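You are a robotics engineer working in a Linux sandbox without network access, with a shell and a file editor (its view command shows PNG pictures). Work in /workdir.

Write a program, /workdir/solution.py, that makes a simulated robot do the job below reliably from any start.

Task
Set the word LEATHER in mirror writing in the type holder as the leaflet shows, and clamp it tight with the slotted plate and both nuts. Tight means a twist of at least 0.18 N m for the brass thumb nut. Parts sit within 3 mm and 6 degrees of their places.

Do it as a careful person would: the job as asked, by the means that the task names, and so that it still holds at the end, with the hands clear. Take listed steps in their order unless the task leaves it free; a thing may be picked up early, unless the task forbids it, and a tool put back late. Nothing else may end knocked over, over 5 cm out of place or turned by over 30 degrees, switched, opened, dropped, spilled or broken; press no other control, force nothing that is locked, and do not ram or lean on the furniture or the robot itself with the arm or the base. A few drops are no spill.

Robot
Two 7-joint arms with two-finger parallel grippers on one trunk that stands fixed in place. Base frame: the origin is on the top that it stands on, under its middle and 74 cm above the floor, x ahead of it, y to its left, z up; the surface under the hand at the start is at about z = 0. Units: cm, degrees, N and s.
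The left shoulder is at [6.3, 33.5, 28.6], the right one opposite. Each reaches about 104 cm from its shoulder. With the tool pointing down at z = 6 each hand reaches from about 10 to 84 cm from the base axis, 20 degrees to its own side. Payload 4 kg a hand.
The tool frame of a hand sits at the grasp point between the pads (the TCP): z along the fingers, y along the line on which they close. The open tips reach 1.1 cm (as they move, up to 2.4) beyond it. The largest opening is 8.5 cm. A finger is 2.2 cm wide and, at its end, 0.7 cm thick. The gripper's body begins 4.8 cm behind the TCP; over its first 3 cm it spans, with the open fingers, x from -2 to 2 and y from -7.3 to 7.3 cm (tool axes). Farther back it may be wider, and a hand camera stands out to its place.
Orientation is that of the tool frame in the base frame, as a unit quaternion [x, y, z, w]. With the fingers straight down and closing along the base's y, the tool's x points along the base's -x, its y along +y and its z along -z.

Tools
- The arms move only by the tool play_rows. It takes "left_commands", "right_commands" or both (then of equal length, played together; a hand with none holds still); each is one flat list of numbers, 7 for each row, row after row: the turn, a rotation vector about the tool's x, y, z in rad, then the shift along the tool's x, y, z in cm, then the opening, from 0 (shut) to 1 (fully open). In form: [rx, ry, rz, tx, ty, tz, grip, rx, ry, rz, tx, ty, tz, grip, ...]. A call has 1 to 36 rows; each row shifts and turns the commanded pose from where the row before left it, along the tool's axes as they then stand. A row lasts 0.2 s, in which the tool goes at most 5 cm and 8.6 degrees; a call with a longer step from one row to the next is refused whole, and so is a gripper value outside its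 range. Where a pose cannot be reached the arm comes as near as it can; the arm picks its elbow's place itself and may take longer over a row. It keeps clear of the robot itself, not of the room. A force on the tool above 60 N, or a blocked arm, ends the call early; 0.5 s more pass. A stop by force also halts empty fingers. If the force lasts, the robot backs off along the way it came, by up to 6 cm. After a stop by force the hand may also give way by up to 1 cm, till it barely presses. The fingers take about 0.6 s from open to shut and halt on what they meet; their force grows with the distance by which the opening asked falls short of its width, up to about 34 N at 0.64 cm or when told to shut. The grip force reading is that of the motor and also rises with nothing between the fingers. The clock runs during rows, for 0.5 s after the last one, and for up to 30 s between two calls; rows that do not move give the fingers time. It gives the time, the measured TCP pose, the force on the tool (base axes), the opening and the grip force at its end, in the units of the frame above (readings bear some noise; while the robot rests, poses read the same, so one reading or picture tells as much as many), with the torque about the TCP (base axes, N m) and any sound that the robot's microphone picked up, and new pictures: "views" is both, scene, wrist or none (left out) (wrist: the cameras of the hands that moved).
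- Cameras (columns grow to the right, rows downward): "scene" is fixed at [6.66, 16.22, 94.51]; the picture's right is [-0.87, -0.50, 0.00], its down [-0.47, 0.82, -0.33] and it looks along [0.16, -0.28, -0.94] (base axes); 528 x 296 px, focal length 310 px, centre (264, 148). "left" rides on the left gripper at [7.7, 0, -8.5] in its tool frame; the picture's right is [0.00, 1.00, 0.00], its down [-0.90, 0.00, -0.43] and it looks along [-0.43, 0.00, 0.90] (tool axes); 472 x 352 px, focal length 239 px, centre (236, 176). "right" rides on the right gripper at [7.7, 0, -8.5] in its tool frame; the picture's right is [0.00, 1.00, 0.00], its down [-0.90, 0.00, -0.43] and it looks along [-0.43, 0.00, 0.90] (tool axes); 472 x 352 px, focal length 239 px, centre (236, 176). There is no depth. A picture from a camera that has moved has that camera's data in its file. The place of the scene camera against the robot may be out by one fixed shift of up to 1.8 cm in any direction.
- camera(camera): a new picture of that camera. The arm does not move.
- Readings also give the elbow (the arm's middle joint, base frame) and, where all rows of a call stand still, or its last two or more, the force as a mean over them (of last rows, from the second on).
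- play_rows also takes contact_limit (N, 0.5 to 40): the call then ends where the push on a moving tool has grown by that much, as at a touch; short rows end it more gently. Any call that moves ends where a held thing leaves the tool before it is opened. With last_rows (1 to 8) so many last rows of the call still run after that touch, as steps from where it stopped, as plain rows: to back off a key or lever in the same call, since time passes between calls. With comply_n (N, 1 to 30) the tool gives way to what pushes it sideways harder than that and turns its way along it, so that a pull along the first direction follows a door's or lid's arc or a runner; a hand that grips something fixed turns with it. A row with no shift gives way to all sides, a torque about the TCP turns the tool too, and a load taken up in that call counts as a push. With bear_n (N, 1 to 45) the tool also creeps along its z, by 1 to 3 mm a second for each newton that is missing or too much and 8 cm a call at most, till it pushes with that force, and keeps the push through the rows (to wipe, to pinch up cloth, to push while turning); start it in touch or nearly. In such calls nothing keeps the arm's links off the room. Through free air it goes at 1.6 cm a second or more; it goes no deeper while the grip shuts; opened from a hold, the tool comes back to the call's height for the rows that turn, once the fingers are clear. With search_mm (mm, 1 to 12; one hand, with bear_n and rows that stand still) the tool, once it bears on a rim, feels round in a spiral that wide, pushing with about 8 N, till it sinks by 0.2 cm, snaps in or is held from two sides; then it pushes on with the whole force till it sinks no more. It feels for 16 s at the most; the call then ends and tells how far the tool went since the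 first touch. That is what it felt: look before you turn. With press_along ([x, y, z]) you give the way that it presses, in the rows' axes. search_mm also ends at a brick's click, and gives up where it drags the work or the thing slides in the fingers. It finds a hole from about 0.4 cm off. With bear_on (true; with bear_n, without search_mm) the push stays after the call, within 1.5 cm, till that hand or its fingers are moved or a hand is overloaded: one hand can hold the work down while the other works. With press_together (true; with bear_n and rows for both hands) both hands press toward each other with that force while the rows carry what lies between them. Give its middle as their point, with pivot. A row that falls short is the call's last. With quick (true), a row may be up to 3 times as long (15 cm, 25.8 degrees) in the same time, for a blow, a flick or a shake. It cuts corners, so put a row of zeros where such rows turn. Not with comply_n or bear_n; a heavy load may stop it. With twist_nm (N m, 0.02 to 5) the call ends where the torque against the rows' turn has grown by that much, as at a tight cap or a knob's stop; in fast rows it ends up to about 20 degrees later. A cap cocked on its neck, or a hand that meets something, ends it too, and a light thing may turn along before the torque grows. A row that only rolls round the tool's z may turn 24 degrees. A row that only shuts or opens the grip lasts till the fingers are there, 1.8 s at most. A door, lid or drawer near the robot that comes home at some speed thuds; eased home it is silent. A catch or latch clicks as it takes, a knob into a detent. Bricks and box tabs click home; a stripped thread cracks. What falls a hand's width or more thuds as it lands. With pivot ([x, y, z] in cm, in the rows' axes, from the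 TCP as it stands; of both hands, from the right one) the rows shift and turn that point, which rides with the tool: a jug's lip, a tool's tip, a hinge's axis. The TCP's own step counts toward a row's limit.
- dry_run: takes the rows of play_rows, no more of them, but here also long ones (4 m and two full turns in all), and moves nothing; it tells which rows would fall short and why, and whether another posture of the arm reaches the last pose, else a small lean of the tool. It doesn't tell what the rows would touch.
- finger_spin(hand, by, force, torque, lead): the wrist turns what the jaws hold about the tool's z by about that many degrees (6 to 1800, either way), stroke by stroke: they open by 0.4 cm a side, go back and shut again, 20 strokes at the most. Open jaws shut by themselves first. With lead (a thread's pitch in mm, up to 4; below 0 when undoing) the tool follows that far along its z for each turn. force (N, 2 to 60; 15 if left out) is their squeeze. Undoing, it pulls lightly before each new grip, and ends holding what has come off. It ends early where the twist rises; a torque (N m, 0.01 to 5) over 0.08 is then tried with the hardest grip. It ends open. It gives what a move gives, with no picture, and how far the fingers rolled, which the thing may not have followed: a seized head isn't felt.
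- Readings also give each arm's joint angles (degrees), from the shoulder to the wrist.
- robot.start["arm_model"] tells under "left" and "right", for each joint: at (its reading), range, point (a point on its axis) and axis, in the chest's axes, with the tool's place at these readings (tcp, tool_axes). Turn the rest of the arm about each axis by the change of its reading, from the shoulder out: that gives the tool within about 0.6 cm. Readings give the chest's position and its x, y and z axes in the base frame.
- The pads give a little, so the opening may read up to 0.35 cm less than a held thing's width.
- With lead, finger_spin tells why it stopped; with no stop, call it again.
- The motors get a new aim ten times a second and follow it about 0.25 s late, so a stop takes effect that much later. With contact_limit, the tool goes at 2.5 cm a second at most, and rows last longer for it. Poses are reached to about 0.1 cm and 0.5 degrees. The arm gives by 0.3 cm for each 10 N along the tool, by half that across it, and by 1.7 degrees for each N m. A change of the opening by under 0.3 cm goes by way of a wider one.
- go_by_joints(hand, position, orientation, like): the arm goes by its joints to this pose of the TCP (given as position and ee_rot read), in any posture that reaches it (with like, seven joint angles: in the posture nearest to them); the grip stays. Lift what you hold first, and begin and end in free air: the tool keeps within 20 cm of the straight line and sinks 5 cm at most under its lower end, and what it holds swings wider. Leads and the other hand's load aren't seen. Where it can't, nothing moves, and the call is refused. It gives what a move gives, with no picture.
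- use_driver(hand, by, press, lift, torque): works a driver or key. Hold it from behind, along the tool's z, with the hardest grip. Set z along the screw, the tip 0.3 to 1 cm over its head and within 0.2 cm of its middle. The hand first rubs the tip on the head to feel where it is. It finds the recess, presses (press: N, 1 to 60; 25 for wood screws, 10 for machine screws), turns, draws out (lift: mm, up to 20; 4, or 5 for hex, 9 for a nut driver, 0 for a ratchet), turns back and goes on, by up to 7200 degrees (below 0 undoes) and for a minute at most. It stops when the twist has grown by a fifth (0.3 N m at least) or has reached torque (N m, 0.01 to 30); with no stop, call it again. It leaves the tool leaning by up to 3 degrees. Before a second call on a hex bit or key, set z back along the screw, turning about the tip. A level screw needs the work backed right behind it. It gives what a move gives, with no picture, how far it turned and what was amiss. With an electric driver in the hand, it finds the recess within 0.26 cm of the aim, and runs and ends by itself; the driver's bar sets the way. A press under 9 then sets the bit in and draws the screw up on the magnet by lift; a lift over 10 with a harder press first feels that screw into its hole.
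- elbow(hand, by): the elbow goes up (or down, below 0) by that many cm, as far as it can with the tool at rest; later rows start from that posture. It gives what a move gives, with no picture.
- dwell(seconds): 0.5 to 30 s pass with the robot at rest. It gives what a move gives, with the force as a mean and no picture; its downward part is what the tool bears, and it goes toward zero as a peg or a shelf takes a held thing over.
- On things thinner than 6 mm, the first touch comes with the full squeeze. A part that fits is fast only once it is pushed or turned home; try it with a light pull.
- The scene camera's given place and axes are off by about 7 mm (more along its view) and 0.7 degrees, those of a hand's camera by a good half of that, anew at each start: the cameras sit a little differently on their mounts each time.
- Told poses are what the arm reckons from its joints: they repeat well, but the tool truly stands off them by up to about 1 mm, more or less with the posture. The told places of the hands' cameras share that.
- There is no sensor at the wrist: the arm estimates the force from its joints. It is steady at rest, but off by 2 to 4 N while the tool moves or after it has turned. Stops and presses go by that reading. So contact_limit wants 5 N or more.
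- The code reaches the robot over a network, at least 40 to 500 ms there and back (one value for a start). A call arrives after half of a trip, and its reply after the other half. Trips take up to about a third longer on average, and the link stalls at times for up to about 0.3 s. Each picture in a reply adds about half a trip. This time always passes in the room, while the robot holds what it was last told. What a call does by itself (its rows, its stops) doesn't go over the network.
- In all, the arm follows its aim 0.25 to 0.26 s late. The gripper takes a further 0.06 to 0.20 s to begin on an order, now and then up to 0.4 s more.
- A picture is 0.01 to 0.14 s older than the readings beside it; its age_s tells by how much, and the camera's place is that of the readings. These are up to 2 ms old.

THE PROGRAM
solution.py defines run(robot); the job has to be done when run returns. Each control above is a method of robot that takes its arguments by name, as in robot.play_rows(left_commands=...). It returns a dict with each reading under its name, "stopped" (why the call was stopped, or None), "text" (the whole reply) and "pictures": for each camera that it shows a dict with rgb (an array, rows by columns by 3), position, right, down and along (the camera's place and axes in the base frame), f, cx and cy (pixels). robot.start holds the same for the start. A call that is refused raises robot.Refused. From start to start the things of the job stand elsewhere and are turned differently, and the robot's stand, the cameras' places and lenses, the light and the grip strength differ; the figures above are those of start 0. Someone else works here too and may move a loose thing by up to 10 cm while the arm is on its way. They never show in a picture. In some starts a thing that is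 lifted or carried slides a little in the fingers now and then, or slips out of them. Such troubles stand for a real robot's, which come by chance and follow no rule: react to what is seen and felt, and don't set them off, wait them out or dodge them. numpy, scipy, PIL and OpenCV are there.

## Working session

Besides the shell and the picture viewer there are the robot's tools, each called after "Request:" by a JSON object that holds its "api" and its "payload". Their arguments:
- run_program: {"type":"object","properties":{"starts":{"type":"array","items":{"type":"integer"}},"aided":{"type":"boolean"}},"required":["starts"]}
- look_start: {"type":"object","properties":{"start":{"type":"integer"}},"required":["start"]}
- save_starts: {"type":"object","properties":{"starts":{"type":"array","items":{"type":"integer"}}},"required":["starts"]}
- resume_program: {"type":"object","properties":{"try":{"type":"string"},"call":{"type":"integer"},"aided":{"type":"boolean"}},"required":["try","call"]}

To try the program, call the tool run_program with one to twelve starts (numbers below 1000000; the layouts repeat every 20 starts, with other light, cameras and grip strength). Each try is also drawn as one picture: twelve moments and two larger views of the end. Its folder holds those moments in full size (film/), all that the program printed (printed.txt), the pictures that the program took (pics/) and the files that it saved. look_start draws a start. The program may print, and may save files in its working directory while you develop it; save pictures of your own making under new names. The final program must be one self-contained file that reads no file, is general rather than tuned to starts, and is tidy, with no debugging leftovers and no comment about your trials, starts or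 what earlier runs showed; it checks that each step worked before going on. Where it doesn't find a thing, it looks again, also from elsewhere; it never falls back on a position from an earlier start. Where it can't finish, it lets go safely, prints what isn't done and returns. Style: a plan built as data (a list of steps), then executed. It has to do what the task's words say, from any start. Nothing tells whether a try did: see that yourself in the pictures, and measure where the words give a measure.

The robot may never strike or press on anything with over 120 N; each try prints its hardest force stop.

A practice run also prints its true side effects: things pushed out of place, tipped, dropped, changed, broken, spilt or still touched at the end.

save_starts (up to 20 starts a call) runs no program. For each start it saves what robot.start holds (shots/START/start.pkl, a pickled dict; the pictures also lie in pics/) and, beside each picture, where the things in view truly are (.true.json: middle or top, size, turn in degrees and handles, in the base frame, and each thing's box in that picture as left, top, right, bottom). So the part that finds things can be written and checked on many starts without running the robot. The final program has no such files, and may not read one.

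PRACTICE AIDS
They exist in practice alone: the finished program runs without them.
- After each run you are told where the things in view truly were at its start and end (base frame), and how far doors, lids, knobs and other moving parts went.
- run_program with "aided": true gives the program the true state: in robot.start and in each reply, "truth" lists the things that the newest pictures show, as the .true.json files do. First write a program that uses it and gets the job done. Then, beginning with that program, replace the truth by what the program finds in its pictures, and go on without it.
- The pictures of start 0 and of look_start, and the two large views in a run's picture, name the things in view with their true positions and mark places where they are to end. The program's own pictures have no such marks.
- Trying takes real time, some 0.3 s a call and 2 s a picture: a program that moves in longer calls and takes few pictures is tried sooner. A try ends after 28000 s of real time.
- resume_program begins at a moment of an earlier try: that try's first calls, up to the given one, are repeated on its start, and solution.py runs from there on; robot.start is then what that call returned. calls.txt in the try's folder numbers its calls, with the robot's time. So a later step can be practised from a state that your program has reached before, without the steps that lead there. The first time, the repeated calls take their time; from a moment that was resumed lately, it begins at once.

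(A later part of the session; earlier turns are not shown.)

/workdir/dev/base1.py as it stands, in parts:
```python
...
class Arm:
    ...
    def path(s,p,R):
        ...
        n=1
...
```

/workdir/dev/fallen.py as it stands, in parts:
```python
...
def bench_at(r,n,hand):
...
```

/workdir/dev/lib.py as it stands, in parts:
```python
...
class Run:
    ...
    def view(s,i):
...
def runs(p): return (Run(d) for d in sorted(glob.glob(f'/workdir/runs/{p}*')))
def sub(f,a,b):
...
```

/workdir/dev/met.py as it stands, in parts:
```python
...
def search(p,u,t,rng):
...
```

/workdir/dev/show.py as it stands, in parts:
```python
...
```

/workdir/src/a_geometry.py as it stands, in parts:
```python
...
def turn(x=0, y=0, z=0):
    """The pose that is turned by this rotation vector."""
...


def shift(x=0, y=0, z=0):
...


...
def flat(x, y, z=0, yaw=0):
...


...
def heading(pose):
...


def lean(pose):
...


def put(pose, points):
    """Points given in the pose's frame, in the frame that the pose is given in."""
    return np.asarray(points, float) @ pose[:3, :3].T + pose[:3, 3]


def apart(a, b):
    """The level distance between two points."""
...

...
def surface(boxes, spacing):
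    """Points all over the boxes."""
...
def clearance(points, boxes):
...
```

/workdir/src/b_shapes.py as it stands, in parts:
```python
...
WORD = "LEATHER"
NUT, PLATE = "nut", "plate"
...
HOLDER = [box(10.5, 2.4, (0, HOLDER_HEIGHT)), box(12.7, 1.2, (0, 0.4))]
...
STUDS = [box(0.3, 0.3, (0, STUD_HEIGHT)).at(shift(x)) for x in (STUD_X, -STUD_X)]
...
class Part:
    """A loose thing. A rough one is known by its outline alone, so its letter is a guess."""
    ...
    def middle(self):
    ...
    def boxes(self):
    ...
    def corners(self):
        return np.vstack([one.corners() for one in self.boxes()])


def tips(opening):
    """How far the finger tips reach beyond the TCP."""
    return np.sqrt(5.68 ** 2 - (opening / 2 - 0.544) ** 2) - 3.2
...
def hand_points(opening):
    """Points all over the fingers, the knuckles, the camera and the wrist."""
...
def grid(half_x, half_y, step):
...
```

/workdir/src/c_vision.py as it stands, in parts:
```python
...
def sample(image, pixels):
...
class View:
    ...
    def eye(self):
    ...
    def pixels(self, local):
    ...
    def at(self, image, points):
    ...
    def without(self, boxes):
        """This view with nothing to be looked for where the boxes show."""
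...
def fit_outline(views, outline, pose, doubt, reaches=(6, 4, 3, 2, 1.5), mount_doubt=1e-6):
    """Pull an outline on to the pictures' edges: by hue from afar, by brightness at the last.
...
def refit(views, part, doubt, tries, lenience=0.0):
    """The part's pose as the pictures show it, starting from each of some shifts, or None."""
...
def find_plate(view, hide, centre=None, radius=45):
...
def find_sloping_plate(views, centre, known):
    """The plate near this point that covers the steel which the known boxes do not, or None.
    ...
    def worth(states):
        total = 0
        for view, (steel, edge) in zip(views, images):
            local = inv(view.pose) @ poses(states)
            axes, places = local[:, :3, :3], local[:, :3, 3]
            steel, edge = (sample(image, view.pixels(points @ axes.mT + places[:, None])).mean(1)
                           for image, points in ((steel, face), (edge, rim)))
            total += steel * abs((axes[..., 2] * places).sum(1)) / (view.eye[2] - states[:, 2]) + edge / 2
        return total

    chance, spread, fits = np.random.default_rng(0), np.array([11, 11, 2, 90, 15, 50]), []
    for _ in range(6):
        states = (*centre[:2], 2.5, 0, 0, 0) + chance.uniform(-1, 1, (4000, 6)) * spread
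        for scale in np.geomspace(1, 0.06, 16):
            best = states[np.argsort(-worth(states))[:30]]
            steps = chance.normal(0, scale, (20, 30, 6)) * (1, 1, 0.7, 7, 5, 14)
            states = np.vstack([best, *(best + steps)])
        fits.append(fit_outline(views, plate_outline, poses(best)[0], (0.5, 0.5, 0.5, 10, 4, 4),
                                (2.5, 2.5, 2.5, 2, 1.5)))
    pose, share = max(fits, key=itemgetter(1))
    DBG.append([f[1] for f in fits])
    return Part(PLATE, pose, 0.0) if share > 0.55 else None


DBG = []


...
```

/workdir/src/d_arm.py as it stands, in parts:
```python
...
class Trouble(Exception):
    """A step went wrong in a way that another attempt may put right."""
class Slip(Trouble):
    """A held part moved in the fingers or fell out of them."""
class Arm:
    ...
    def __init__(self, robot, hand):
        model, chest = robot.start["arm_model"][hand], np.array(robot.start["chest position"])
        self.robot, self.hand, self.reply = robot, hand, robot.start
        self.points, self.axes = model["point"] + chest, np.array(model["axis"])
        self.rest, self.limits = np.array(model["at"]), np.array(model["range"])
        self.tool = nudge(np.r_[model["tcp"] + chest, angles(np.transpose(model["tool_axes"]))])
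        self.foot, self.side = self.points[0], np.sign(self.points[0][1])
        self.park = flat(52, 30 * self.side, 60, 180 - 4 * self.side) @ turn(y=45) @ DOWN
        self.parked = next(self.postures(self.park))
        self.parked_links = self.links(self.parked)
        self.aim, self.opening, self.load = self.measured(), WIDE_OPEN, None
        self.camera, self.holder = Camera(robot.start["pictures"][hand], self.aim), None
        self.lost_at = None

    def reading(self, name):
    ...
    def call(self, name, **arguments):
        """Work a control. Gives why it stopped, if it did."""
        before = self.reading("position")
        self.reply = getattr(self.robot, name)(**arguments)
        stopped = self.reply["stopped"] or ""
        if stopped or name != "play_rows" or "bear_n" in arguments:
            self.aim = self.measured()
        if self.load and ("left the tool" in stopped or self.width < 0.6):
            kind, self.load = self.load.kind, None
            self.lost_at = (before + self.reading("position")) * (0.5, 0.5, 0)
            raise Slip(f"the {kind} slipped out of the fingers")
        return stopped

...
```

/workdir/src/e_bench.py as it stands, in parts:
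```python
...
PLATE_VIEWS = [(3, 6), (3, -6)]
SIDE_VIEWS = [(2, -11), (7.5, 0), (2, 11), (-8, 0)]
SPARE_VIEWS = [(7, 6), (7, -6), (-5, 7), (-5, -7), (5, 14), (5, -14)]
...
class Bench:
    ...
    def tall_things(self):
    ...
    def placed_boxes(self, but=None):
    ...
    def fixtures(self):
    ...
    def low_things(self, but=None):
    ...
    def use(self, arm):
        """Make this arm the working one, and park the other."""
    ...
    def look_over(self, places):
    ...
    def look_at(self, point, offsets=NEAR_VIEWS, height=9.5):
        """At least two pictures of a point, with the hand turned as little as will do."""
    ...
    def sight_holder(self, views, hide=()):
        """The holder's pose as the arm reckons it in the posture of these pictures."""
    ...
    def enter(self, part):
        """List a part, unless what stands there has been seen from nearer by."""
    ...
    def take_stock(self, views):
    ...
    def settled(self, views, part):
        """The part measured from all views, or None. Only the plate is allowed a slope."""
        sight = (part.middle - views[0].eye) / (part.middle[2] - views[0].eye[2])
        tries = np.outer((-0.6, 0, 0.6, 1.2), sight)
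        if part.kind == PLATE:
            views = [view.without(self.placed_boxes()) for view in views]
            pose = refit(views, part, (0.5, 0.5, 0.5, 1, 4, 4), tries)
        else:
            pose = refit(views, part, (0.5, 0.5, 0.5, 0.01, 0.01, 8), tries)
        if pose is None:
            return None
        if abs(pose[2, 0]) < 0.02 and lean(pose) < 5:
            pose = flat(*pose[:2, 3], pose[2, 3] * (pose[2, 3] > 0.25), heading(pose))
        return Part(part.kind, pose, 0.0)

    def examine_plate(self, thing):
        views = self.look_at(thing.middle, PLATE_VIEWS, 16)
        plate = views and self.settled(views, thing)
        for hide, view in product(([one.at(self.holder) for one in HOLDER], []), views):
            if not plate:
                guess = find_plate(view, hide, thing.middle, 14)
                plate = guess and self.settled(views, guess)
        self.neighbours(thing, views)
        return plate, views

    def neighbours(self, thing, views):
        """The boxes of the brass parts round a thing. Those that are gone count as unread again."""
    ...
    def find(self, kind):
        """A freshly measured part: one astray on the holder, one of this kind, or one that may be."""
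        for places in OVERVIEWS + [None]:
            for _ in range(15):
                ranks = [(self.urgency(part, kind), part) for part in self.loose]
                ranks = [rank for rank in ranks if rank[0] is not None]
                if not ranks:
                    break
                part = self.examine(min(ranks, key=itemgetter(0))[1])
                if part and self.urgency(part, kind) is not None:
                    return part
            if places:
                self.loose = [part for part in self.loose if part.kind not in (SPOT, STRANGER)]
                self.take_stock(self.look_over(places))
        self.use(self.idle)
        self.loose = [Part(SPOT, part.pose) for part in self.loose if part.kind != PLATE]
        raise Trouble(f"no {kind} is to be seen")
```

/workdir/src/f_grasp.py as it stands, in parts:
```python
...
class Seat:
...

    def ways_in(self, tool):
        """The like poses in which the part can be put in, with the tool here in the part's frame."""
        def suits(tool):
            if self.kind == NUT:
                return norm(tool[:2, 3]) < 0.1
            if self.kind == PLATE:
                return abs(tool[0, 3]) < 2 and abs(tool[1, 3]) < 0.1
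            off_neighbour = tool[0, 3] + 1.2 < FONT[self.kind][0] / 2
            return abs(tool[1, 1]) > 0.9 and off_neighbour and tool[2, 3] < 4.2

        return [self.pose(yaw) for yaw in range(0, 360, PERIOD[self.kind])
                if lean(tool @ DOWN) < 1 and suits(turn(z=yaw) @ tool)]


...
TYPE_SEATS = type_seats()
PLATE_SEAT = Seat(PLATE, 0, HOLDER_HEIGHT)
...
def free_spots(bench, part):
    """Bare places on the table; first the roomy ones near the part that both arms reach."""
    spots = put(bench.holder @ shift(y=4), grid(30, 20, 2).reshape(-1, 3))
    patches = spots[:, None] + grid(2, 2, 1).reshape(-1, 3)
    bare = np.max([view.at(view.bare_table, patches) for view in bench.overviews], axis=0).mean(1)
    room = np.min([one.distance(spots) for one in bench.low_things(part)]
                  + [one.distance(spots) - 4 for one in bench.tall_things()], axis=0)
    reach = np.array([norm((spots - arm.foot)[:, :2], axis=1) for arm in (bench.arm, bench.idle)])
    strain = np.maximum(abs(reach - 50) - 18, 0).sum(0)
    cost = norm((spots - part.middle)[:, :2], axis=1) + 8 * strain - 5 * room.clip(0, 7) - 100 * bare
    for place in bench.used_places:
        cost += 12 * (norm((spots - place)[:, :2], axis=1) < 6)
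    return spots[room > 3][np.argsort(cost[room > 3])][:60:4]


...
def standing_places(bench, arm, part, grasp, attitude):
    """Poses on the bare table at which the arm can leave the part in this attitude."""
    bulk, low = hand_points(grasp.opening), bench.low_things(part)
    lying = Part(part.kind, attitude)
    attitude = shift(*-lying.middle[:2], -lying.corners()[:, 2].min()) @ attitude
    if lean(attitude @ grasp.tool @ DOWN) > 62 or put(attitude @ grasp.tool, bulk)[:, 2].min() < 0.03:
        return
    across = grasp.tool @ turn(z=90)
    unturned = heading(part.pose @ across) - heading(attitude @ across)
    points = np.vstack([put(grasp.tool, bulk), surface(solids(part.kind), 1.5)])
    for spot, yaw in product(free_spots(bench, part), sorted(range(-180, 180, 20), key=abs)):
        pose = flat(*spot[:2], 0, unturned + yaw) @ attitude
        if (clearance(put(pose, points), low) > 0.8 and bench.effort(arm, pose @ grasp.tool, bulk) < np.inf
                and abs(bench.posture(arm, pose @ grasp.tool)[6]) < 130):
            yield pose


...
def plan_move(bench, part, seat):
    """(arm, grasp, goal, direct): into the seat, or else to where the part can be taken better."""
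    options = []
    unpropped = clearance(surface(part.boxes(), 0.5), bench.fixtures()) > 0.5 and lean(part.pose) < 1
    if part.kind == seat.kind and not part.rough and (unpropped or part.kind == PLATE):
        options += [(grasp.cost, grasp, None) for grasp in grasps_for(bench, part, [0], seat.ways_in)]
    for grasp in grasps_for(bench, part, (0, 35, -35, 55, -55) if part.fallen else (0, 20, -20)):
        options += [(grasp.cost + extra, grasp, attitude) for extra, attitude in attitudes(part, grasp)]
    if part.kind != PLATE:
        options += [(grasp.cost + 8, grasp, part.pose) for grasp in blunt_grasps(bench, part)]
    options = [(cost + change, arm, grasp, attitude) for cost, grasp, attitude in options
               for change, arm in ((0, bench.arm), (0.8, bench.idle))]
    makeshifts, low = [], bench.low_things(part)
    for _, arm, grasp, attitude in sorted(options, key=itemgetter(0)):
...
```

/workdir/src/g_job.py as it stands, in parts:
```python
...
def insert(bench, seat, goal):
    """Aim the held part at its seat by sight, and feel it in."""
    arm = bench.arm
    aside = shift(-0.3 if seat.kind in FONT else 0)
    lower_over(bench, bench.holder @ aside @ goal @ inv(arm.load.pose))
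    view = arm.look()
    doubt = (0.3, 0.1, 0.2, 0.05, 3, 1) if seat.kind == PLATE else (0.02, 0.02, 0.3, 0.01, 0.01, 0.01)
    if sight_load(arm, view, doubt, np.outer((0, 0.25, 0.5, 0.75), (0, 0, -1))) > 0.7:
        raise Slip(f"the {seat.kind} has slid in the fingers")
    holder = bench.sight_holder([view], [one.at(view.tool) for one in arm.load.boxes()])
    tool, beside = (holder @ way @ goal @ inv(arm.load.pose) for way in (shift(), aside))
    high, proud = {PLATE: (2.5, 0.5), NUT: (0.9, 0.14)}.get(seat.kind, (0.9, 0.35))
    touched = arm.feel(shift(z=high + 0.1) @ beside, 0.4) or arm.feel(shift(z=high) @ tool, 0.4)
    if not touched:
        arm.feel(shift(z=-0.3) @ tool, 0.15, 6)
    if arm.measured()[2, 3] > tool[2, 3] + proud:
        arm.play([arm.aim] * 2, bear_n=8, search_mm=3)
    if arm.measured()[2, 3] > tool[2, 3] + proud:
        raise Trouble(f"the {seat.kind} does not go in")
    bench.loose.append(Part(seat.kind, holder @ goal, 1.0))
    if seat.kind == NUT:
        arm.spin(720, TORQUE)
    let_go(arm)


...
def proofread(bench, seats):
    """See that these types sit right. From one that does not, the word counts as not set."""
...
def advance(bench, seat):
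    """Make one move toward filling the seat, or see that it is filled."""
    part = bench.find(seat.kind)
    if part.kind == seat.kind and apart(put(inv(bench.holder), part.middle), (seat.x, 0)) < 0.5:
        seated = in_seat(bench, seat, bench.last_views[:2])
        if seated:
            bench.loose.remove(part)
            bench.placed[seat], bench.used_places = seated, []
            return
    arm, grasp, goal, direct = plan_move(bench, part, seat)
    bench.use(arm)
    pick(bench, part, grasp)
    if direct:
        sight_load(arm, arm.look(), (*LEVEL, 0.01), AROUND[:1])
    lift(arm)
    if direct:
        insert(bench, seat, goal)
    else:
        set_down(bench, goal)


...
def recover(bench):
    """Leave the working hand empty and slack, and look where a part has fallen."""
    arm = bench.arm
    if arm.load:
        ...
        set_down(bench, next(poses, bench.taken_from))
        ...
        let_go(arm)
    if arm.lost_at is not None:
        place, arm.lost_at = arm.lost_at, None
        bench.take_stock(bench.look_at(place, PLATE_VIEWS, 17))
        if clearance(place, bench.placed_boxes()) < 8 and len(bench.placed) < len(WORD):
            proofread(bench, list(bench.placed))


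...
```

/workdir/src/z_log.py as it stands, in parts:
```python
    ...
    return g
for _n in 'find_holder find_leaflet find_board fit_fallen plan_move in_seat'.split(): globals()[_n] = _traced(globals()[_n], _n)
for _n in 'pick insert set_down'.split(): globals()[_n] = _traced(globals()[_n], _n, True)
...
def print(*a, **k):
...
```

```bash
cd /workdir; for s in 127 132; do awk '/STEP lay on/{f=1} /STEP start the right/{f=0} f' runs/015_start$s/log.txt | cut -c1-170; done; grep -h "in_seat  Seat(plate" runs/015*/log.txt | cut -c1-120
```

```text
244 STEP lay on the slotted plate t 497.50
248  settled  [V245 V247] plate<25.56 21.27 1.27 y169.5> -> plate<25.68 21.19 1.33 y169.2> (0.1s)
248 examine  plate<25.56 21.27 1.27 y169.5> -> plate<25.68 21.19 1.33 y169.2> (0.2s)
248 plan_move  plate<25.68 21.19 1.33 y169.2> Seat(plate 0.00) -> [right Grasp(<0.00 0.00 2.34 y0.0v> w4.0 o5.6 c1.07) <0.00 0.00 2.23 y180.0> True] (0.0s)
248 > pick  plate<25.68 21.19 1.33 y169.2> Grasp(<0.00 0.00 2.34 y0.0v> w4.0 o5.6 c1.07)
251     truth slott[25.6, 21.3, 1.7]-10.0/0 plate[25.6, 21.3, 0.7]-100.0/0
254    truth slott[25.6, 21.3, 1.7]-10.0/0 plate[25.6, 21.3, 0.7]-100.0/0
255 load V254 plate<0.00 -0.02 2.34 y0.0v> at <25.65 21.17 1.34 y169.5 t0.1> moved 0.02
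256 > insert  Seat(plate 0.00) <0.00 0.00 2.23 y180.0>
258     truth a typ[20.0, 2.7, 3.0]-90.0/0 t typ[20.0, 4.3, 3.0]-90.0/0 h typ[20.0, 5.8, 3.0]-90.0/0 slott[20.1, 4.4, 5.8]-90.0/0
259  load V258 plate<-0.03 -0.03 2.40 y0.2 t0.5v> at <20.16 4.30 5.48 y89.5 t0.4> moved 0.07
259  holder [V258] <20.05 4.33 0.00 y-90.3>
261  play_rows {'contact_limit': 6} [20.0, 4.4, 4.6] [0.0, 0.7, -1.4] 4.01 [stopped in row 19 (right hand): the force on the tool changed by as mu]
270  settled  [V267 V269] plate<20.05 4.33 2.23 y89.7> -> plate<20.11 4.41 2.31 y89.9> (0.1s)
270 examine  plate<20.05 4.33 2.23 y89.7> -> plate<20.11 4.41 2.31 y89.9> (0.1s)
270  holder [V267 V269] <20.05 4.36 0.01 y-90.3>
270  settled  [V267 V269] plate<20.05 4.36 2.24 y-90.3> -> plate<20.24 4.46 1.91 y-91.1 t3.8> (0.1s)
270 in_seat  Seat(plate 0.00) [V267 V269] -> None (0.1s)
270 plan_move  plate<20.11 4.41 2.31 y89.9> Seat(plate 0.00) -> [right Grasp(<-0.00 0.00 2.44 y180.0v> w4.0 o5.6 c1.98) <0.00 0.00 2.23 y0.0> True] (0.1s)
270 > pick  plate<20.11 4.41 2.31 y89.9> Grasp(<-0.00 0.00 2.44 y180.0v> w4.0 o5.6 c1.98)
273     truth a typ[20.0, 2.7, 3.0]-90.0/0 t typ[20.0, 4.3, 3.0]-90.0/0 h typ[20.0, 5.8, 3.0]-90.0/0 slott[20.0, 4.5, 2.6]-90.0/0
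276    truth a typ[20.0, 2.7, 3.0]-90.0/0 t typ[20.0, 4.3, 3.0]-90.0/0 h typ[20.0, 5.8, 3.0]-90.0/0 slott[20.1, 4.5, 2.6]-90.0/0
277 load V276 plate<0.02 -0.03 2.44 y180.0v> at <20.17 4.33 2.29 y89.6 t0.1> moved 0.04
278 > insert  Seat(plate 0.00) <0.00 0.00 2.23 y0.0>
280     truth a typ[20.0, 2.7, 3.0]-90.0/0 t typ[20.0, 4.3, 3.0]-90.0/0 h typ[20.0, 5.8, 3.0]-90.0/0 slott[20.1, 4.4, 5.8]90.0/0
281  load V280 plate<-0.03 -0.03 2.56 y180.0 t0.3v> at <20.16 4.31 5.48 y-90.2 t0.5> moved 0.13
281  holder [V280] <20.06 4.34 0.00 y-90.3>
283  play_rows {'contact_limit': 6} [20.0, 4.4, 4.8] [-0.5, -2.0, -1.4] 4.01 [stopped in row 19 (right hand): the force on the tool changed by as mu]
292  settled  [V289 V291] plate<20.06 4.34 2.23 y-90.3> -> plate<20.12 4.37 2.27 y-90.3> (0.1s)
292 examine  plate<20.06 4.34 2.23 y-90.3> -> plate<20.12 4.37 2.27 y-90.3> (0.1s)
292  holder [V289 V291] <20.07 4.34 0.01 y-90.3>
292  settled  [V289 V291] plate<20.07 4.34 2.24 y-90.3> -> plate<20.12 4.37 2.27 y-90.3> (0.1s)
292 in_seat  Seat(plate 0.00) [V289 V291] -> plate<-0.03 0.05 2.26 y-0.0> (0.1s)
375 STEP lay on the slotted plate t 714.60
379  settled  [V376 V378] plate<35.78 24.92 1.19 y168.4> -> plate<35.78 24.80 1.35 y168.6> (0.1s)
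379 examine  plate<35.78 24.92 1.19 y168.4> -> plate<35.78 24.80 1.35 y168.6> (0.2s)
379 plan_move  plate<35.78 24.80 1.35 y168.6> Seat(plate 0.00) -> [left Grasp(<0.00 0.00 2.34 y0.0v> w4.0 o5.6 c1.07) <0.00 0.00 2.23 y0.0> True] (0.0s)
379 > pick  plate<35.78 24.80 1.35 y168.6> Grasp(<0.00 0.00 2.34 y0.0v> w4.0 o5.6 c1.07)
382     truth slott[35.8, 24.8, 1.7]-12.0/0 plate[35.8, 24.8, 0.7]-102.0/0
385    truth slott[35.8, 24.8, 1.7]-12.0/0 plate[35.8, 24.8, 0.7]-102.0/0
386 load V385 plate<-0.04 0.01 2.35 y0.0v> at <35.78 24.85 1.37 y168.5> moved 0.05
387 > insert  Seat(plate 0.00) <0.00 0.00 2.23 y0.0>
389     truth a typ[30.0, 2.7, 3.0]-90.0/0 t typ[30.0, 4.3, 3.0]-90.0/0 h typ[30.0, 5.9, 3.0]90.0/0 slott[30.0, 4.6, 5.8]90.0/0
390  load V389 plate<-0.04 0.01 2.38 y-0.1 t0.2v> at <30.06 4.63 5.50 y-90.1 t0.2> moved 0.03
390  holder [V389] <30.03 4.58 0.00 y-89.9>
392  play_rows {'contact_limit': 6} [30.0, 4.5, 4.6] [0.0, -1.3, -2.6] 4.00 [stopped in row 19 (left hand): the force on the tool changed by as muc]
401  settled  [V398 V400] plate<30.03 4.58 2.23 y-89.9> -> plate<30.05 4.57 2.27 y-89.7> (0.1s)
401 examine  plate<30.03 4.58 2.23 y-89.9> -> plate<30.05 4.57 2.27 y-89.7> (0.2s)
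401  holder [V398 V400] <30.02 4.55 0.01 y-89.9>
401  settled  [V398 V400] plate<30.02 4.55 2.24 y-89.9> -> plate<30.05 4.55 2.63 y-89.8 t2.1> (0.1s)
401 in_seat  Seat(plate 0.00) [V398 V400] -> None (0.1s)
401 plan_move  plate<30.05 4.57 2.27 y-89.7> Seat(plate 0.00) -> [left Grasp(<-0.00 0.00 2.44 y180.0v> w4.0 o5.6 c2.18) <0.00 0.00 2.23 y180.0> True] (0.1s)
401 > pick  plate<30.05 4.57 2.27 y-89.7> Grasp(<-0.00 0.00 2.44 y180.0v> w4.0 o5.6 c2.18)
404     truth a typ[30.0, 2.7, 3.0]-90.0/0 t typ[30.0, 4.3, 3.0]-90.0/0 h typ[30.0, 5.9, 3.0]90.0/0 slott[30.0, 4.5, 2.6]90.0/0
407    truth a typ[30.0, 2.7, 3.0]-90.0/0 t typ[30.0, 4.3, 3.0]-90.0/0 h typ[30.0, 5.9, 3.0]90.0/0 slott[30.1, 4.5, 2.6]90.0/0
408 load V407 plate<-0.05 0.01 2.44 y180.0v> at <30.08 4.59 2.29 y-89.9 t0.1> moved 0.05
409 > insert  Seat(plate 0.00) <0.00 0.00 2.23 y180.0>
411     truth a typ[30.0, 2.7, 3.0]-90.0/0 t typ[30.0, 4.3, 3.0]-90.0/0 h typ[30.0, 5.9, 3.0]90.0/0 slott[30.0, 4.6, 5.8]-90.0/0
412  load V411 plate<-0.06 0.01 2.47 y179.8 t0.1v> at <30.05 4.65 5.50 y90.1 t0.3> moved 0.03
412  holder [V411] <30.02 4.58 0.00 y-89.9>
414  play_rows {'contact_limit': 6} [30.0, 4.4, 4.7] [-0.7, 1.5, -2.2] 4.00 [stopped in row 19 (left hand): the force on the tool changed by as muc]
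423  settled  [V420 V422] plate<30.02 4.58 2.23 y90.1> -> plate<30.06 4.52 2.36 y90.5> (0.1s)
423 examine  plate<30.02 4.58 2.23 y90.1> -> plate<30.06 4.52 2.36 y90.5> (0.2s)
423  holder [V420 V422] <30.01 4.55 0.00 y-89.9>
423  settled  [V420 V422] plate<30.01 4.55 2.23 y-89.9> -> plate<30.06 4.52 2.38 y-89.5> (0.1s)
423 in_seat  Seat(plate 0.00) [V420 V422] -> plate<0.03 0.05 2.38 y0.4> (0.1s)
372 in_seat  Seat(plate 0.00) [V369 V371] -> plate<-0.05 0.13 2.38 y0.3> (0.1s)
334 in_seat  Seat(plate 0.00) [V331 V333] -> plate<0.02 0.05 2.25 y-0.1> (0.1s)
299 in_seat  Seat(plate 0.00) [V296 V298] -> plate<0.02 0.05 2.26 y-0.1> (0.1s)
334 in_seat  Seat(plate 0.00) [V331 V333] -> plate<0.01 0.01 2.24 y0.1> (0.1s)
270 in_seat  Seat(plate 0.00) [V267 V269] -> None (0.1s)
292 in_seat  Seat(plate 0.00) [V289 V291] -> plate<-0.03 0.05 2.26 y-0.0> (0.1s)
301 in_seat  Seat(plate 0.00) [V298 V300] -> plate<0.01 0.09 2.40 y0.4> (0.1s)
353 in_seat  Seat(plate 0.00) [V350 V352] -> plate<-0.01 0.00 2.29 y-0.0> (0.1s)
378 in_seat  Seat(plate 0.00) [V375 V377] -> plate<-0.02 0.04 2.24 y0.2> (0.1s)
401 in_seat  Seat(plate 0.00) [V398 V400] -> None (0.1s)
423 in_seat  Seat(plate 0.00) [V420 V422] -> plate<0.03 0.05 2.38 y0.4> (0.1s)
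305 in_seat  Seat(plate 0.00) [V302 V304] -> plate<-0.08 0.01 2.29 y0.1> (0.1s)
509 in_seat  Seat(plate 0.00) [V506 V508] -> plate<-0.09 0.07 2.29 y-0.1> (0.1s)
348 in_seat  Seat(plate 0.00) [V345 V347] -> plate<-0.05 0.05 2.26 y0.2> (0.1s)
```

```bash
cd /workdir/dev; cat > /tmp/t.py <<'E'
import sys; sys.path.insert(0,'/workdir/dev')
from lib import *
from fallen import bench_at
import re
for r in runs('015'):
    seen=set(); out=[]; lastR=None
    for l in r.log:
        m=re.search(r'(\d+) +in_seat +Seat\((\S+) .*\[V(\d+) V(\d+)\]',l)
        if not m or m[3] in seen or m[2] not in('plate','T','R') or (out and out[-1][0]=='p' and m[2]!='plate'): continue
        seen.add(m[3]); V=[r.view(int(m[i])) for i in(3,4)]; b=bench_at(r,int(m[1])-1,V[0].hand); H=b.sight_holder(V); V=[v.without(b.placed_boxes(PLATE)) for v in V]
        sh=[fit_outline(V,plate_outline,H@P,(.1,.1,.05,.01,.01,1),(2.5,2.5,2,1.5)) for P in(shift(z=2.3),shift(z=1.55)@turn(y=5),shift(z=1.55)@turn(y=-5),shift(z=.8))]
        out.append(f'{m[2]} {sh[0][1]:.2f}'+(f' {(inv(H)@sh[0][0])[:3,3]} wrong {np.array([s[1] for s in sh[1:]])}' if m[2]=='plate' else ''))
    print(r.name,*out)
E
python /tmp/t.py
```

```text
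122 T 0.27 R 0.34 T 0.27 plate 0.76 [-0.07  0.08  2.28] wrong [0.65 0.46 0.4 ]
123 T 0.35 T 0.44 R 0.35 T 0.20 plate 0.77 [0.02 0.04 2.28] wrong [0.69 0.54 0.32]
124 T 0.24 R 0.33 T 0.22 plate 0.85 [0.03 0.04 2.28] wrong [0.66 0.46 0.23]
126 T 0.27 R 0.36 T 0.31 plate 0.76 [0.02 0.02 2.28] wrong [0.46 0.61 0.27]
127 T 0.26 R 0.33 T 0.26 R 0.34 plate 0.70 [-0.03  0.06  2.3 ] wrong [0.45 0.61 0.32] plate 0.72 [-0.02  0.05  2.28] wrong [0.47 0.65 0.32]
128 T 0.28 R 0.39 T 0.34 plate 0.81 [-0.01  0.05  2.29] wrong [0.72 0.49 0.27]
129 T 0.23 R 0.28 T 0.26 plate 0.77 [-0.02  0.    2.3 ] wrong [0.42 0.63 0.23]
131 T 0.28 R 0.36 T 0.28 plate 0.73 [-0.    0.04  2.28] wrong [0.46 0.63 0.3 ]
132 T 0.41 R 0.37 T 0.30 plate 0.76 [-0.02  0.03  2.27] wrong [0.65 0.49 0.25] plate 0.81 [0.03 0.02 2.27] wrong [0.69 0.49 0.26]
133 T 0.29 R 0.34 T 0.29 plate 0.72 [-0.08  0.01  2.29] wrong [0.5  0.62 0.26]
137 T 0.27 T 0.22 R 0.33 T 0.38 plate 0.75 [-0.08  0.07  2.29] wrong [0.46 0.63 0.38]
138 T 0.27 R 0.37 T 0.23 plate 0.74 [-0.06  0.05  2.29] wrong [0.52 0.64 0.38]
```

```bash
cd /workdir/dev; cat > /tmp/t.py <<'E'
import sys; sys.path.insert(0,'/workdir/dev')
from lib import *
sub('c_','''    DBG.append([f[1] for f in fits])
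    return Part(PLATE, pose, 0.0) if share > 0.55 else None


DBG = []
''','''    return Part(PLATE, levelled(pose), 0.0) if share > 0.55 else None
''')
sub('c_','''            axes, places = local[:, :3, :3], local[:, :3, 3]
            steel, edge = (sample(image, view.pixels(points @ axes.mT + places[:, None])).mean(1)
                           for image, points in ((steel, face), (edge, rim)))
            total += steel * abs((axes[..., 2] * places).sum(1)) / (view.eye[2] - states[:, 2]) + edge / 2
''','''            axes, places = local[:, :3, :3].transpose(0, 2, 1), local[:, :3, 3]
            steel, edge = (sample(image, view.pixels(points @ axes + places[:, None])).mean(1)
                           for image, points in ((steel, face), (edge, rim)))
            size = abs((axes[:, 2] * places).sum(1)) / (view.eye[2] - states[:, 2].clip(0, 6))
            total += size * steel + edge / 2
''')
sub('c_','''        return total

    chance''','''        return total - abs(states[:, 2] - states[:, 2].clip(0, 5.5))

    chance''')
sub('a_','''def put(pose, points):''','''def levelled(pose):
    """The pose without a slope or a height that is too small to tell from pictures."""
    if abs(pose[2, 0]) > 0.02 or lean(pose) > 5:
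        return pose
    return flat(*pose[:2, 3], pose[2, 3] * (pose[2, 3] > 0.25), heading(pose))


def put(pose, points):''')
sub('e_','''        """The part measured from all views, or None. Only the plate is allowed a slope."""
        sight = (part.middle - views[0].eye) / (part.middle[2] - views[0].eye[2])
        tries = np.outer((-0.6, 0, 0.6, 1.2), sight)
        if part.kind == PLATE:
            views = [view.without(self.placed_boxes()) for view in views]
            pose = refit(views, part, (0.5, 0.5, 0.5, 1, 4, 4), tries)
        else:
            pose = refit(views, part, (0.5, 0.5, 0.5, 0.01, 0.01, 8), tries)
        if pose is None:
            return None
        if abs(pose[2, 0]) < 0.02 and lean(pose) < 5:
            pose = flat(*pose[:2, 3], pose[2, 3] * (pose[2, 3] > 0.25), heading(pose))
        return Part(part.kind, pose, 0.0)

    def examine_plate(self, thing):
        views = self.look_at(thing.middle, PLATE_VIEWS, 16)
        plate = views and self.settled(views, thing)
        for hide, view in product(([one.at(self.holder) for one in HOLDER], []), views):
            if not plate:
                guess = find_plate(view, hide, thing.middle, 14)
                plate = guess and self.settled(views, guess)
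        self.neighbours(thing, views)
        return plate, views
''','''        """The part measured from all views, with its slope kept, or None."""
        if part.kind == PLATE:
            views = [view.without(self.placed_boxes()) for view in views]
            pose = refit(views, part, (0.1, 0.1, 0.05, 0.01, 0.01, 1), [(0, 0, 0.05)])
        else:
            sight = (part.middle - views[0].eye) / (part.middle[2] - views[0].eye[2])
            pose = refit(views, part, (0.5, 0.5, 0.5, 0.01, 0.01, 8), np.outer((-0.6, 0, 0.6, 1.2), sight))
        return None if pose is None else Part(part.kind, levelled(pose), 0.0)

    def examine_plate(self, thing):
        views = self.look_at(thing.middle, PLATE_VIEWS, 16)
        plate = views and PLATE_SEAT.near(thing, self.holder) and self.settled(views, thing)
        if not plate:
            views += self.look_at(thing.middle, CROSS_VIEWS, 16)
            steel = [one.at(self.holder) for one in HOLDER + STUDS] + self.tall_things()
            plate = views and find_sloping_plate(views, thing.middle, steel)
            self.neighbours(thing, views)
        return plate, views
''')
sub('e_','''SIDE_VIEWS = ''','''CROSS_VIEWS = [(9, 0), (-4, 0)]
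SIDE_VIEWS = ''')
sub('f_','''    def ways_in(self, tool):''','''    def near(self, part, holder):
        x, y, z = put(inv(holder @ self.pose()), part.pose[:3, 3])
        return part.kind == self.kind and max(np.hypot(x, y), z) < 0.5

    def ways_in(self, tool):''')
sub('g_','''    if part.kind == seat.kind and apart(put(inv(bench.holder), part.middle), (seat.x, 0)) < 0.5:
''','''    if seat.near(part, bench.holder):
''')
sub('f_','''    unpropped = clearance(surface(part.boxes(), 0.5), bench.fixtures()) > 0.5 and lean(part.pose) < 1
    if part.kind == seat.kind and not part.rough and (unpropped or part.kind == PLATE):
''','''    props = bench.placed_boxes() if part.kind == PLATE else bench.fixtures()
    if part.kind == seat.kind and not part.rough and lean(part.pose) < 1 and part.clear_of(props, 0.5):
''')
sub('b_','''        return np.vstack([one.corners() for one in self.boxes()])
''','''        return np.vstack([one.corners() for one in self.boxes()])

    def clear_of(self, boxes, gap):
        return clearance(surface(self.boxes(), 0.5), boxes) > gap
''')
# doubts about the word
sub('g_','''    arm, grasp, goal, direct = plan_move(bench, part, seat)
    bench.use(arm)
''','''    arm, grasp, goal, direct = plan_move(bench, part, seat)
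    if direct and bench.word_in_doubt:
        bench.word_in_doubt = False
        proofread(bench, [seat for seat in TYPE_SEATS if seat in bench.placed])
    bench.use(arm)
''')
sub('g_','''        bench.take_stock(bench.look_at(place, PLATE_VIEWS, 17))
        if clearance(place, bench.placed_boxes()) < 8 and len(bench.placed) < len(WORD):
            proofread(bench, list(bench.placed))
''','''        bench.word_in_doubt |= PLATE_SEAT not in bench.placed and not lost.clear_of(bench.placed_boxes(), 7)
        if lost.kind == PLATE:
            bench.enter(lost)
        else:
            bench.take_stock(bench.look_at(lost.middle, PLATE_VIEWS, 16))
''')
sub('g_','''    if arm.lost_at is not None:
        place, arm.lost_at = arm.lost_at, None
''','''    if arm.lost:
        lost, arm.lost = arm.lost, None
''')
sub('d_','        self.lost_at = None\n','        self.lost = None\n')
sub('d_','''            kind, self.load = self.load.kind, None
            self.lost_at = (before + self.reading("position")) * (0.5, 0.5, 0)
            raise Slip(f"the {kind} slipped''','''            x, y, _ = (before + self.reading("position")) / 2
            self.lost, self.load = Part(self.load.kind, flat(x, y)), None
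            raise Slip(f"the {self.lost.kind} slipped''')
sub('g_','''        raise Trouble(f"the {seat.kind} does not go in")''','''        bench.word_in_doubt |= seat.kind != NUT
        raise Trouble(f"the {seat.kind} does not go in")''')
sub('e_','''                self.take_stock(self.look_over(places))
        self.use(self.idle)''','''                self.take_stock(self.look_over(places))
                if kind == PLATE:
                    self.enter(Part(PLATE, self.holder))
        self.use(self.idle)''')
sub('f_','''    bulk, low = hand_points(grasp.opening), bench.low_things(part)
''','''    bulk, things = hand_points(grasp.opening), bench.low_things(part) + bench.tall_things()
''')
sub('f_','clearance(put(pose, points), low) > 0.8','clearance(put(pose, points), things) > 0.8')
sub('f_','''    patches = spots[:, None] + grid(2, 2, 1).reshape(-1, 3)
''','''    patches = spots[:, None] + grid(2, 2, 1).reshape(-1, 3) * (4 if part.kind == PLATE else 1)
''')
sub('z_',"fit_fallen plan_move","fit_fallen find_sloping_plate plan_move")
E
python /tmp/t.py; (timeout 560 python fake.py "range(0,10)" "[('drop','plate')]" > /tmp/o0 2>&1 & timeout 560 python fake.py "range(10,20)" "[('drop','plate')]" > /tmp/o1 2>&1; wait); cat /tmp/o0 /tmp/o1 | grep -v "slipped\|LEATHER" | uniq -c | cut -c1-140 | tr '\n' ' ' | sed 's/ *1 ==/\n==/g; s/   */ /g'
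```

```text
 1 Traceback (most recent call last): 1 File "/workdir/src/z_log.py", line 53, in carry_out 1 return _carry_out(bench, name, *a) 1 File "/workdir/src/g_job.py", line 268, in carry_out 1 action(bench, *arguments) 1 ~~~~~~^^^^^^^^^^^^^^^^^^^ 1 File "/workdir/src/g_job.py", line 186, in set_part 1 advance(bench, due) 1 ~~~~~~~^^^^^^^^^^^^ 1 File "/workdir/src/g_job.py", line 146, in advance 1 if direct and bench.word_in_doubt: 1 ^^^^^^^^^^^^^^^^^^^ 1 AttributeError: 'Bench' object has no attribute 'word_in_doubt'
== 0 1 sim 77 real 5 calls 28 pics 13 grabs 0 hits 0 1 Traceback (most recent call last): 1 File "/workdir/src/z_log.py", line 53, in carry_out 1 return _carry_out(bench, name, *a) 1 File "/workdir/src/g_job.py", line 268, in carry_out 1 action(bench, *arguments) 1 ~~~~~~^^^^^^^^^^^^^^^^^^^ 1 File "/workdir/src/g_job.py", line 186, in set_part 1 advance(bench, due) 1 ~~~~~~~^^^^^^^^^^^^ 1 File "/workdir/src/g_job.py", line 146, in advance 1 if direct and bench.word_in_doubt: 1 ^^^^^^^^^^^^^^^^^^^ 1 AttributeError: 'Bench' object has no attribute 'word_in_doubt'
== 1 1 sim 78 real 5 calls 28 pics 13 grabs 0 hits 0 1 Traceback (most recent call last): 1 File "/workdir/src/z_log.py", line 53, in carry_out 1 return _carry_out(bench, name, *a) 1 File "/workdir/src/g_job.py", line 268, in carry_out 1 action(bench, *arguments) 1 ~~~~~~^^^^^^^^^^^^^^^^^^^ 1 File "/workdir/src/g_job.py", line 186, in set_part 1 advance(bench, due) 1 ~~~~~~~^^^^^^^^^^^^ 1 File "/workdir/src/g_job.py", line 146, in advance 1 if direct and bench.word_in_doubt: 1 ^^^^^^^^^^^^^^^^^^^ 1 AttributeError: 'Bench' object has no attribute 'word_in_doubt'
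== 2 1 sim 73 real 4 calls 24 pics 11 grabs 0 hits 0 1 Traceback (most recent call last): 1 File "/workdir/src/z_log.py", line 53, in carry_out 1 return _carry_out(bench, name, *a) 1 File "/workdir/src/g_job.py", line 268, in carry_out 1 action(bench, *arguments) 1 ~~~~~~^^^^^^^^^^^^^^^^^^^ 1 File "/workdir/src/g_job.py", line 186, in set_part 1 advance(bench, due) 1 ~~~~~~~^^^^^^^^^^^^ 1 File "/workdir/src/g_job.py", line 146, in advance 1 if direct and bench.word_in_doubt: 1 ^^^^^^^^^^^^^^^^^^^ 1 AttributeError: 'Bench' object has no attribute 'word_in_doubt'
== 3 1 sim 72 real 4 calls 24 pics 11 grabs 0 hits 0 1 Traceback (most recent call last): 1 File "/workdir/src/z_log.py", line 53, in carry_out 1 return _carry_out(bench, name, *a) 1 File "/workdir/src/g_job.py", line 268, in carry_out 1 action(bench, *arguments) 1 ~~~~~~^^^^^^^^^^^^^^^^^^^ 1 File "/workdir/src/g_job.py", line 186, in set_part 1 advance(bench, due) 1 ~~~~~~~^^^^^^^^^^^^ 1 File "/workdir/src/g_job.py", line 146, in advance 1 if direct and bench.word_in_doubt: 1 ^^^^^^^^^^^^^^^^^^^ 1 AttributeError: 'Bench' object has no attribute 'word_in_doubt'
== 4 1 sim 135 real 9 calls 57 pics 20 grabs 1 hits 0 1 Traceback (most recent call last): 1 File "/workdir/src/z_log.py", line 53, in carry_out 1 return _carry_out(bench, name, *a) 1 File "/workdir/src/g_job.py", line 268, in carry_out 1 action(bench, *arguments) 1 ~~~~~~^^^^^^^^^^^^^^^^^^^ 1 File "/workdir/src/g_job.py", line 186, in set_part 1 advance(bench, due) 1 ~~~~~~~^^^^^^^^^^^^ 1 File "/workdir/src/g_job.py", line 146, in advance 1 if direct and bench.word_in_doubt: 1 ^^^^^^^^^^^^^^^^^^^ 1 AttributeError: 'Bench' object has no attribute 'word_in_doubt'
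== 5 1 sim 71 real 5 calls 24 pics 11 grabs 0 hits 0 1 Traceback (most recent call last): 1 File "/workdir/src/z_log.py", line 53, in carry_out 1 return _carry_out(bench, name, *a) 1 File "/workdir/src/g_job.py", line 268, in carry_out 1 action(bench, *arguments) 1 ~~~~~~^^^^^^^^^^^^^^^^^^^ 1 File "/workdir/src/g_job.py", line 186, in set_part 1 advance(bench, due) 1 ~~~~~~~^^^^^^^^^^^^ 1 File "/workdir/src/g_job.py", line 146, in advance 1 if direct and bench.word_in_doubt: 1 ^^^^^^^^^^^^^^^^^^^ 1 AttributeError: 'Bench' object has no attribute 'word_in_doubt'
== 6 1 sim 71 real 4 calls 24 pics 11 grabs 0 hits 0 1 Traceback (most recent call last): 1 File "/workdir/src/z_log.py", line 53, in carry_out 1 return _carry_out(bench, name, *a) 1 File "/workdir/src/g_job.py", line 268, in carry_out 1 action(bench, *arguments) 1 ~~~~~~^^^^^^^^^^^^^^^^^^^ 1 File "/workdir/src/g_job.py", line 186, in set_part 1 advance(bench, due) 1 ~~~~~~~^^^^^^^^^^^^ 1 File "/workdir/src/g_job.py", line 146, in advance 1 if direct and bench.word_in_doubt: 1 ^^^^^^^^^^^^^^^^^^^ 1 AttributeError: 'Bench' object has no attribute 'word_in_doubt'
== 7 1 sim 80 real 5 calls 28 pics 13 grabs 0 hits 0 1 Traceback (most recent call last): 1 File "/workdir/src/z_log.py", line 53, in carry_out 1 return _carry_out(bench, name, *a) 1 File "/workdir/src/g_job.py", line 268, in carry_out 1 action(bench, *arguments) 1 ~~~~~~^^^^^^^^^^^^^^^^^^^ 1 File "/workdir/src/g_job.py", line 186, in set_part 1 advance(bench, due) 1 ~~~~~~~^^^^^^^^^^^^ 1 File "/workdir/src/g_job.py", line 146, in advance 1 if direct and bench.word_in_doubt: 1 ^^^^^^^^^^^^^^^^^^^ 1 AttributeError: 'Bench' object has no attribute 'word_in_doubt'
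== 8 1 sim 107 real 6 calls 43 pics 14 grabs 1 hits 0 1 Traceback (most recent call last): 1 File "/workdir/src/z_log.py", line 53, in carry_out 1 return _carry_out(bench, name, *a) 1 File "/workdir/src/g_job.py", line 268, in carry_out 1 action(bench, *arguments) 1 ~~~~~~^^^^^^^^^^^^^^^^^^^ 1 File "/workdir/src/g_job.py", line 186, in set_part 1 advance(bench, due) 1 ~~~~~~~^^^^^^^^^^^^ 1 File "/workdir/src/g_job.py", line 146, in advance 1 if direct and bench.word_in_doubt: 1 ^^^^^^^^^^^^^^^^^^^ 1 AttributeError: 'Bench' object has no attribute 'word_in_doubt'
== 9 1 sim 73 real 5 calls 24 pics 11 grabs 0 hits 0 1 Traceback (most recent call last): 1 File "/workdir/src/z_log.py", line 53, in carry_out 1 return _carry_out(bench, name, *a) 1 File "/workdir/src/g_job.py", line 268, in carry_out 1 action(bench, *arguments) 1 ~~~~~~^^^^^^^^^^^^^^^^^^^ 1 File "/workdir/src/g_job.py", line 186, in set_part 1 advance(bench, due) 1 ~~~~~~~^^^^^^^^^^^^ 1 File "/workdir/src/g_job.py", line 146, in advance 1 if direct and bench.word_in_doubt: 1 ^^^^^^^^^^^^^^^^^^^ 1 AttributeError: 'Bench' object has no attribute 'word_in_doubt'
== 10 1 sim 136 real 7 calls 48 pics 22 grabs 0 hits 0 1 Traceback (most recent call last): 1 File "/workdir/src/z_log.py", line 53, in carry_out 1 return _carry_out(bench, name, *a) 1 File "/workdir/src/g_job.py", line 268, in carry_out 1 action(bench, *arguments) 1 ~~~~~~^^^^^^^^^^^^^^^^^^^ 1 File "/workdir/src/g_job.py", line 186, in set_part 1 advance(bench, due) 1 ~~~~~~~^^^^^^^^^^^^ 1 File "/workdir/src/g_job.py", line 146, in advance 1 if direct and bench.word_in_doubt: 1 ^^^^^^^^^^^^^^^^^^^ 1 AttributeError: 'Bench' object has no attribute 'word_in_doubt'
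== 11 1 sim 101 real 6 calls 44 pics 14 grabs 1 hits 0 1 Traceback (most recent call last): 1 File "/workdir/src/z_log.py", line 53, in carry_out 1 return _carry_out(bench, name, *a) 1 File "/workdir/src/g_job.py", line 268, in carry_out 1 action(bench, *arguments) 1 ~~~~~~^^^^^^^^^^^^^^^^^^^ 1 File "/workdir/src/g_job.py", line 186, in set_part 1 advance(bench, due) 1 ~~~~~~~^^^^^^^^^^^^ 1 File "/workdir/src/g_job.py", line 146, in advance 1 if direct and bench.word_in_doubt: 1 ^^^^^^^^^^^^^^^^^^^ 1 AttributeError: 'Bench' object has no attribute 'word_in_doubt'
== 12 1 sim 113 real 5 calls 35 pics 16 grabs 0 hits 0 1 Traceback (most recent call last): 1 File "/workdir/src/z_log.py", line 53, in carry_out 1 return _carry_out(bench, name, *a) 1 File "/workdir/src/g_job.py", line 268, in carry_out 1 action(bench, *arguments) 1 ~~~~~~^^^^^^^^^^^^^^^^^^^ 1 File "/workdir/src/g_job.py", line 186, in set_part 1 advance(bench, due) 1 ~~~~~~~^^^^^^^^^^^^ 1 File "/workdir/src/g_job.py", line 146, in advance 1 if direct and bench.word_in_doubt: 1 ^^^^^^^^^^^^^^^^^^^ 1 AttributeError: 'Bench' object has no attribute 'word_in_doubt'
== 13 1 sim 72 real 6 calls 24 pics 11 grabs 0 hits 0 1 Traceback (most recent call last): 1 File "/workdir/src/z_log.py", line 53, in carry_out 1 return _carry_out(bench, name, *a) 1 File "/workdir/src/g_job.py", line 268, in carry_out 1 action(bench, *arguments) 1 ~~~~~~^^^^^^^^^^^^^^^^^^^ 1 File "/workdir/src/g_job.py", line 186, in set_part 1 advance(bench, due) 1 ~~~~~~~^^^^^^^^^^^^ 1 File "/workdir/src/g_job.py", line 146, in advance 1 if direct and bench.word_in_doubt: 1 ^^^^^^^^^^^^^^^^^^^ 1 AttributeError: 'Bench' object has no attribute 'word_in_doubt'
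== 14 1 sim 111 real 8 calls 44 pics 14 grabs 1 hits 0 1 Traceback (most recent call last): 1 File "/workdir/src/z_log.py", line 53, in carry_out 1 return _carry_out(bench, name, *a) 1 File "/workdir/src/g_job.py", line 268, in carry_out 1 action(bench, *arguments) 1 ~~~~~~^^^^^^^^^^^^^^^^^^^ 1 File "/workdir/src/g_job.py", line 186, in set_part 1 advance(bench, due) 1 ~~~~~~~^^^^^^^^^^^^ 1 File "/workdir/src/g_job.py", line 146, in advance 1 if direct and bench.word_in_doubt: 1 ^^^^^^^^^^^^^^^^^^^ 1 AttributeError: 'Bench' object has no attribute 'word_in_doubt'
== 15 1 sim 71 real 4 calls 24 pics 11 grabs 0 hits 0 1 Traceback (most recent call last): 1 File "/workdir/src/z_log.py", line 53, in carry_out 1 return _carry_out(bench, name, *a) 1 File "/workdir/src/g_job.py", line 268, in carry_out 1 action(bench, *arguments) 1 ~~~~~~^^^^^^^^^^^^^^^^^^^ 1 File "/workdir/src/g_job.py", line 186, in set_part 1 advance(bench, due) 1 ~~~~~~~^^^^^^^^^^^^ 1 File "/workdir/src/g_job.py", line 146, in advance 1 if direct and bench.word_in_doubt: 1 ^^^^^^^^^^^^^^^^^^^ 1 AttributeError: 'Bench' object has no attribute 'word_in_doubt'
== 16 1 sim 78 real 5 calls 28 pics 13 grabs 0 hits 0 1 Traceback (most recent call last): 1 File "/workdir/src/z_log.py", line 53, in carry_out 1 return _carry_out(bench, name, *a) 1 File "/workdir/src/g_job.py", line 268, in carry_out 1 action(bench, *arguments) 1 ~~~~~~^^^^^^^^^^^^^^^^^^^ 1 File "/workdir/src/g_job.py", line 186, in set_part 1 advance(bench, due) 1 ~~~~~~~^^^^^^^^^^^^ 1 File "/workdir/src/g_job.py", line 146, in advance 1 if direct and bench.word_in_doubt: 1 ^^^^^^^^^^^^^^^^^^^ 1 AttributeError: 'Bench' object has no attribute 'word_in_doubt'
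== 17 1 sim 108 real 6 calls 47 pics 14 grabs 1 hits 0 1 Traceback (most recent call last): 1 File "/workdir/src/z_log.py", line 53, in carry_out 1 return _carry_out(bench, name, *a) 1 File "/workdir/src/g_job.py", line 268, in carry_out 1 action(bench, *arguments) 1 ~~~~~~^^^^^^^^^^^^^^^^^^^ 1 File "/workdir/src/g_job.py", line 186, in set_part 1 advance(bench, due) 1 ~~~~~~~^^^^^^^^^^^^ 1 File "/workdir/src/g_job.py", line 146, in advance 1 if direct and bench.word_in_doubt: 1 ^^^^^^^^^^^^^^^^^^^ 1 AttributeError: 'Bench' object has no attribute 'word_in_doubt'
== 18 1 sim 160 real 8 calls 55 pics 19 grabs 1 hits 0 1 Traceback (most recent call last): 1 File "/workdir/src/z_log.py", line 53, in carry_out 1 return _carry_out(bench, name, *a) 1 File "/workdir/src/g_job.py", line 268, in carry_out 1 action(bench, *arguments) 1 ~~~~~~^^^^^^^^^^^^^^^^^^^ 1 File "/workdir/src/g_job.py", line 186, in set_part 1 advance(bench, due) 1 ~~~~~~~^^^^^^^^^^^^ 1 File "/workdir/src/g_job.py", line 146, in advance 1 if direct and bench.word_in_doubt: 1 ^^^^^^^^^^^^^^^^^^^ 1 AttributeError: 'Bench' object has no attribute 'word_in_doubt'
== 19 1 sim 134 real 7 calls 48 pics 22 grabs 0 hits 0 
```

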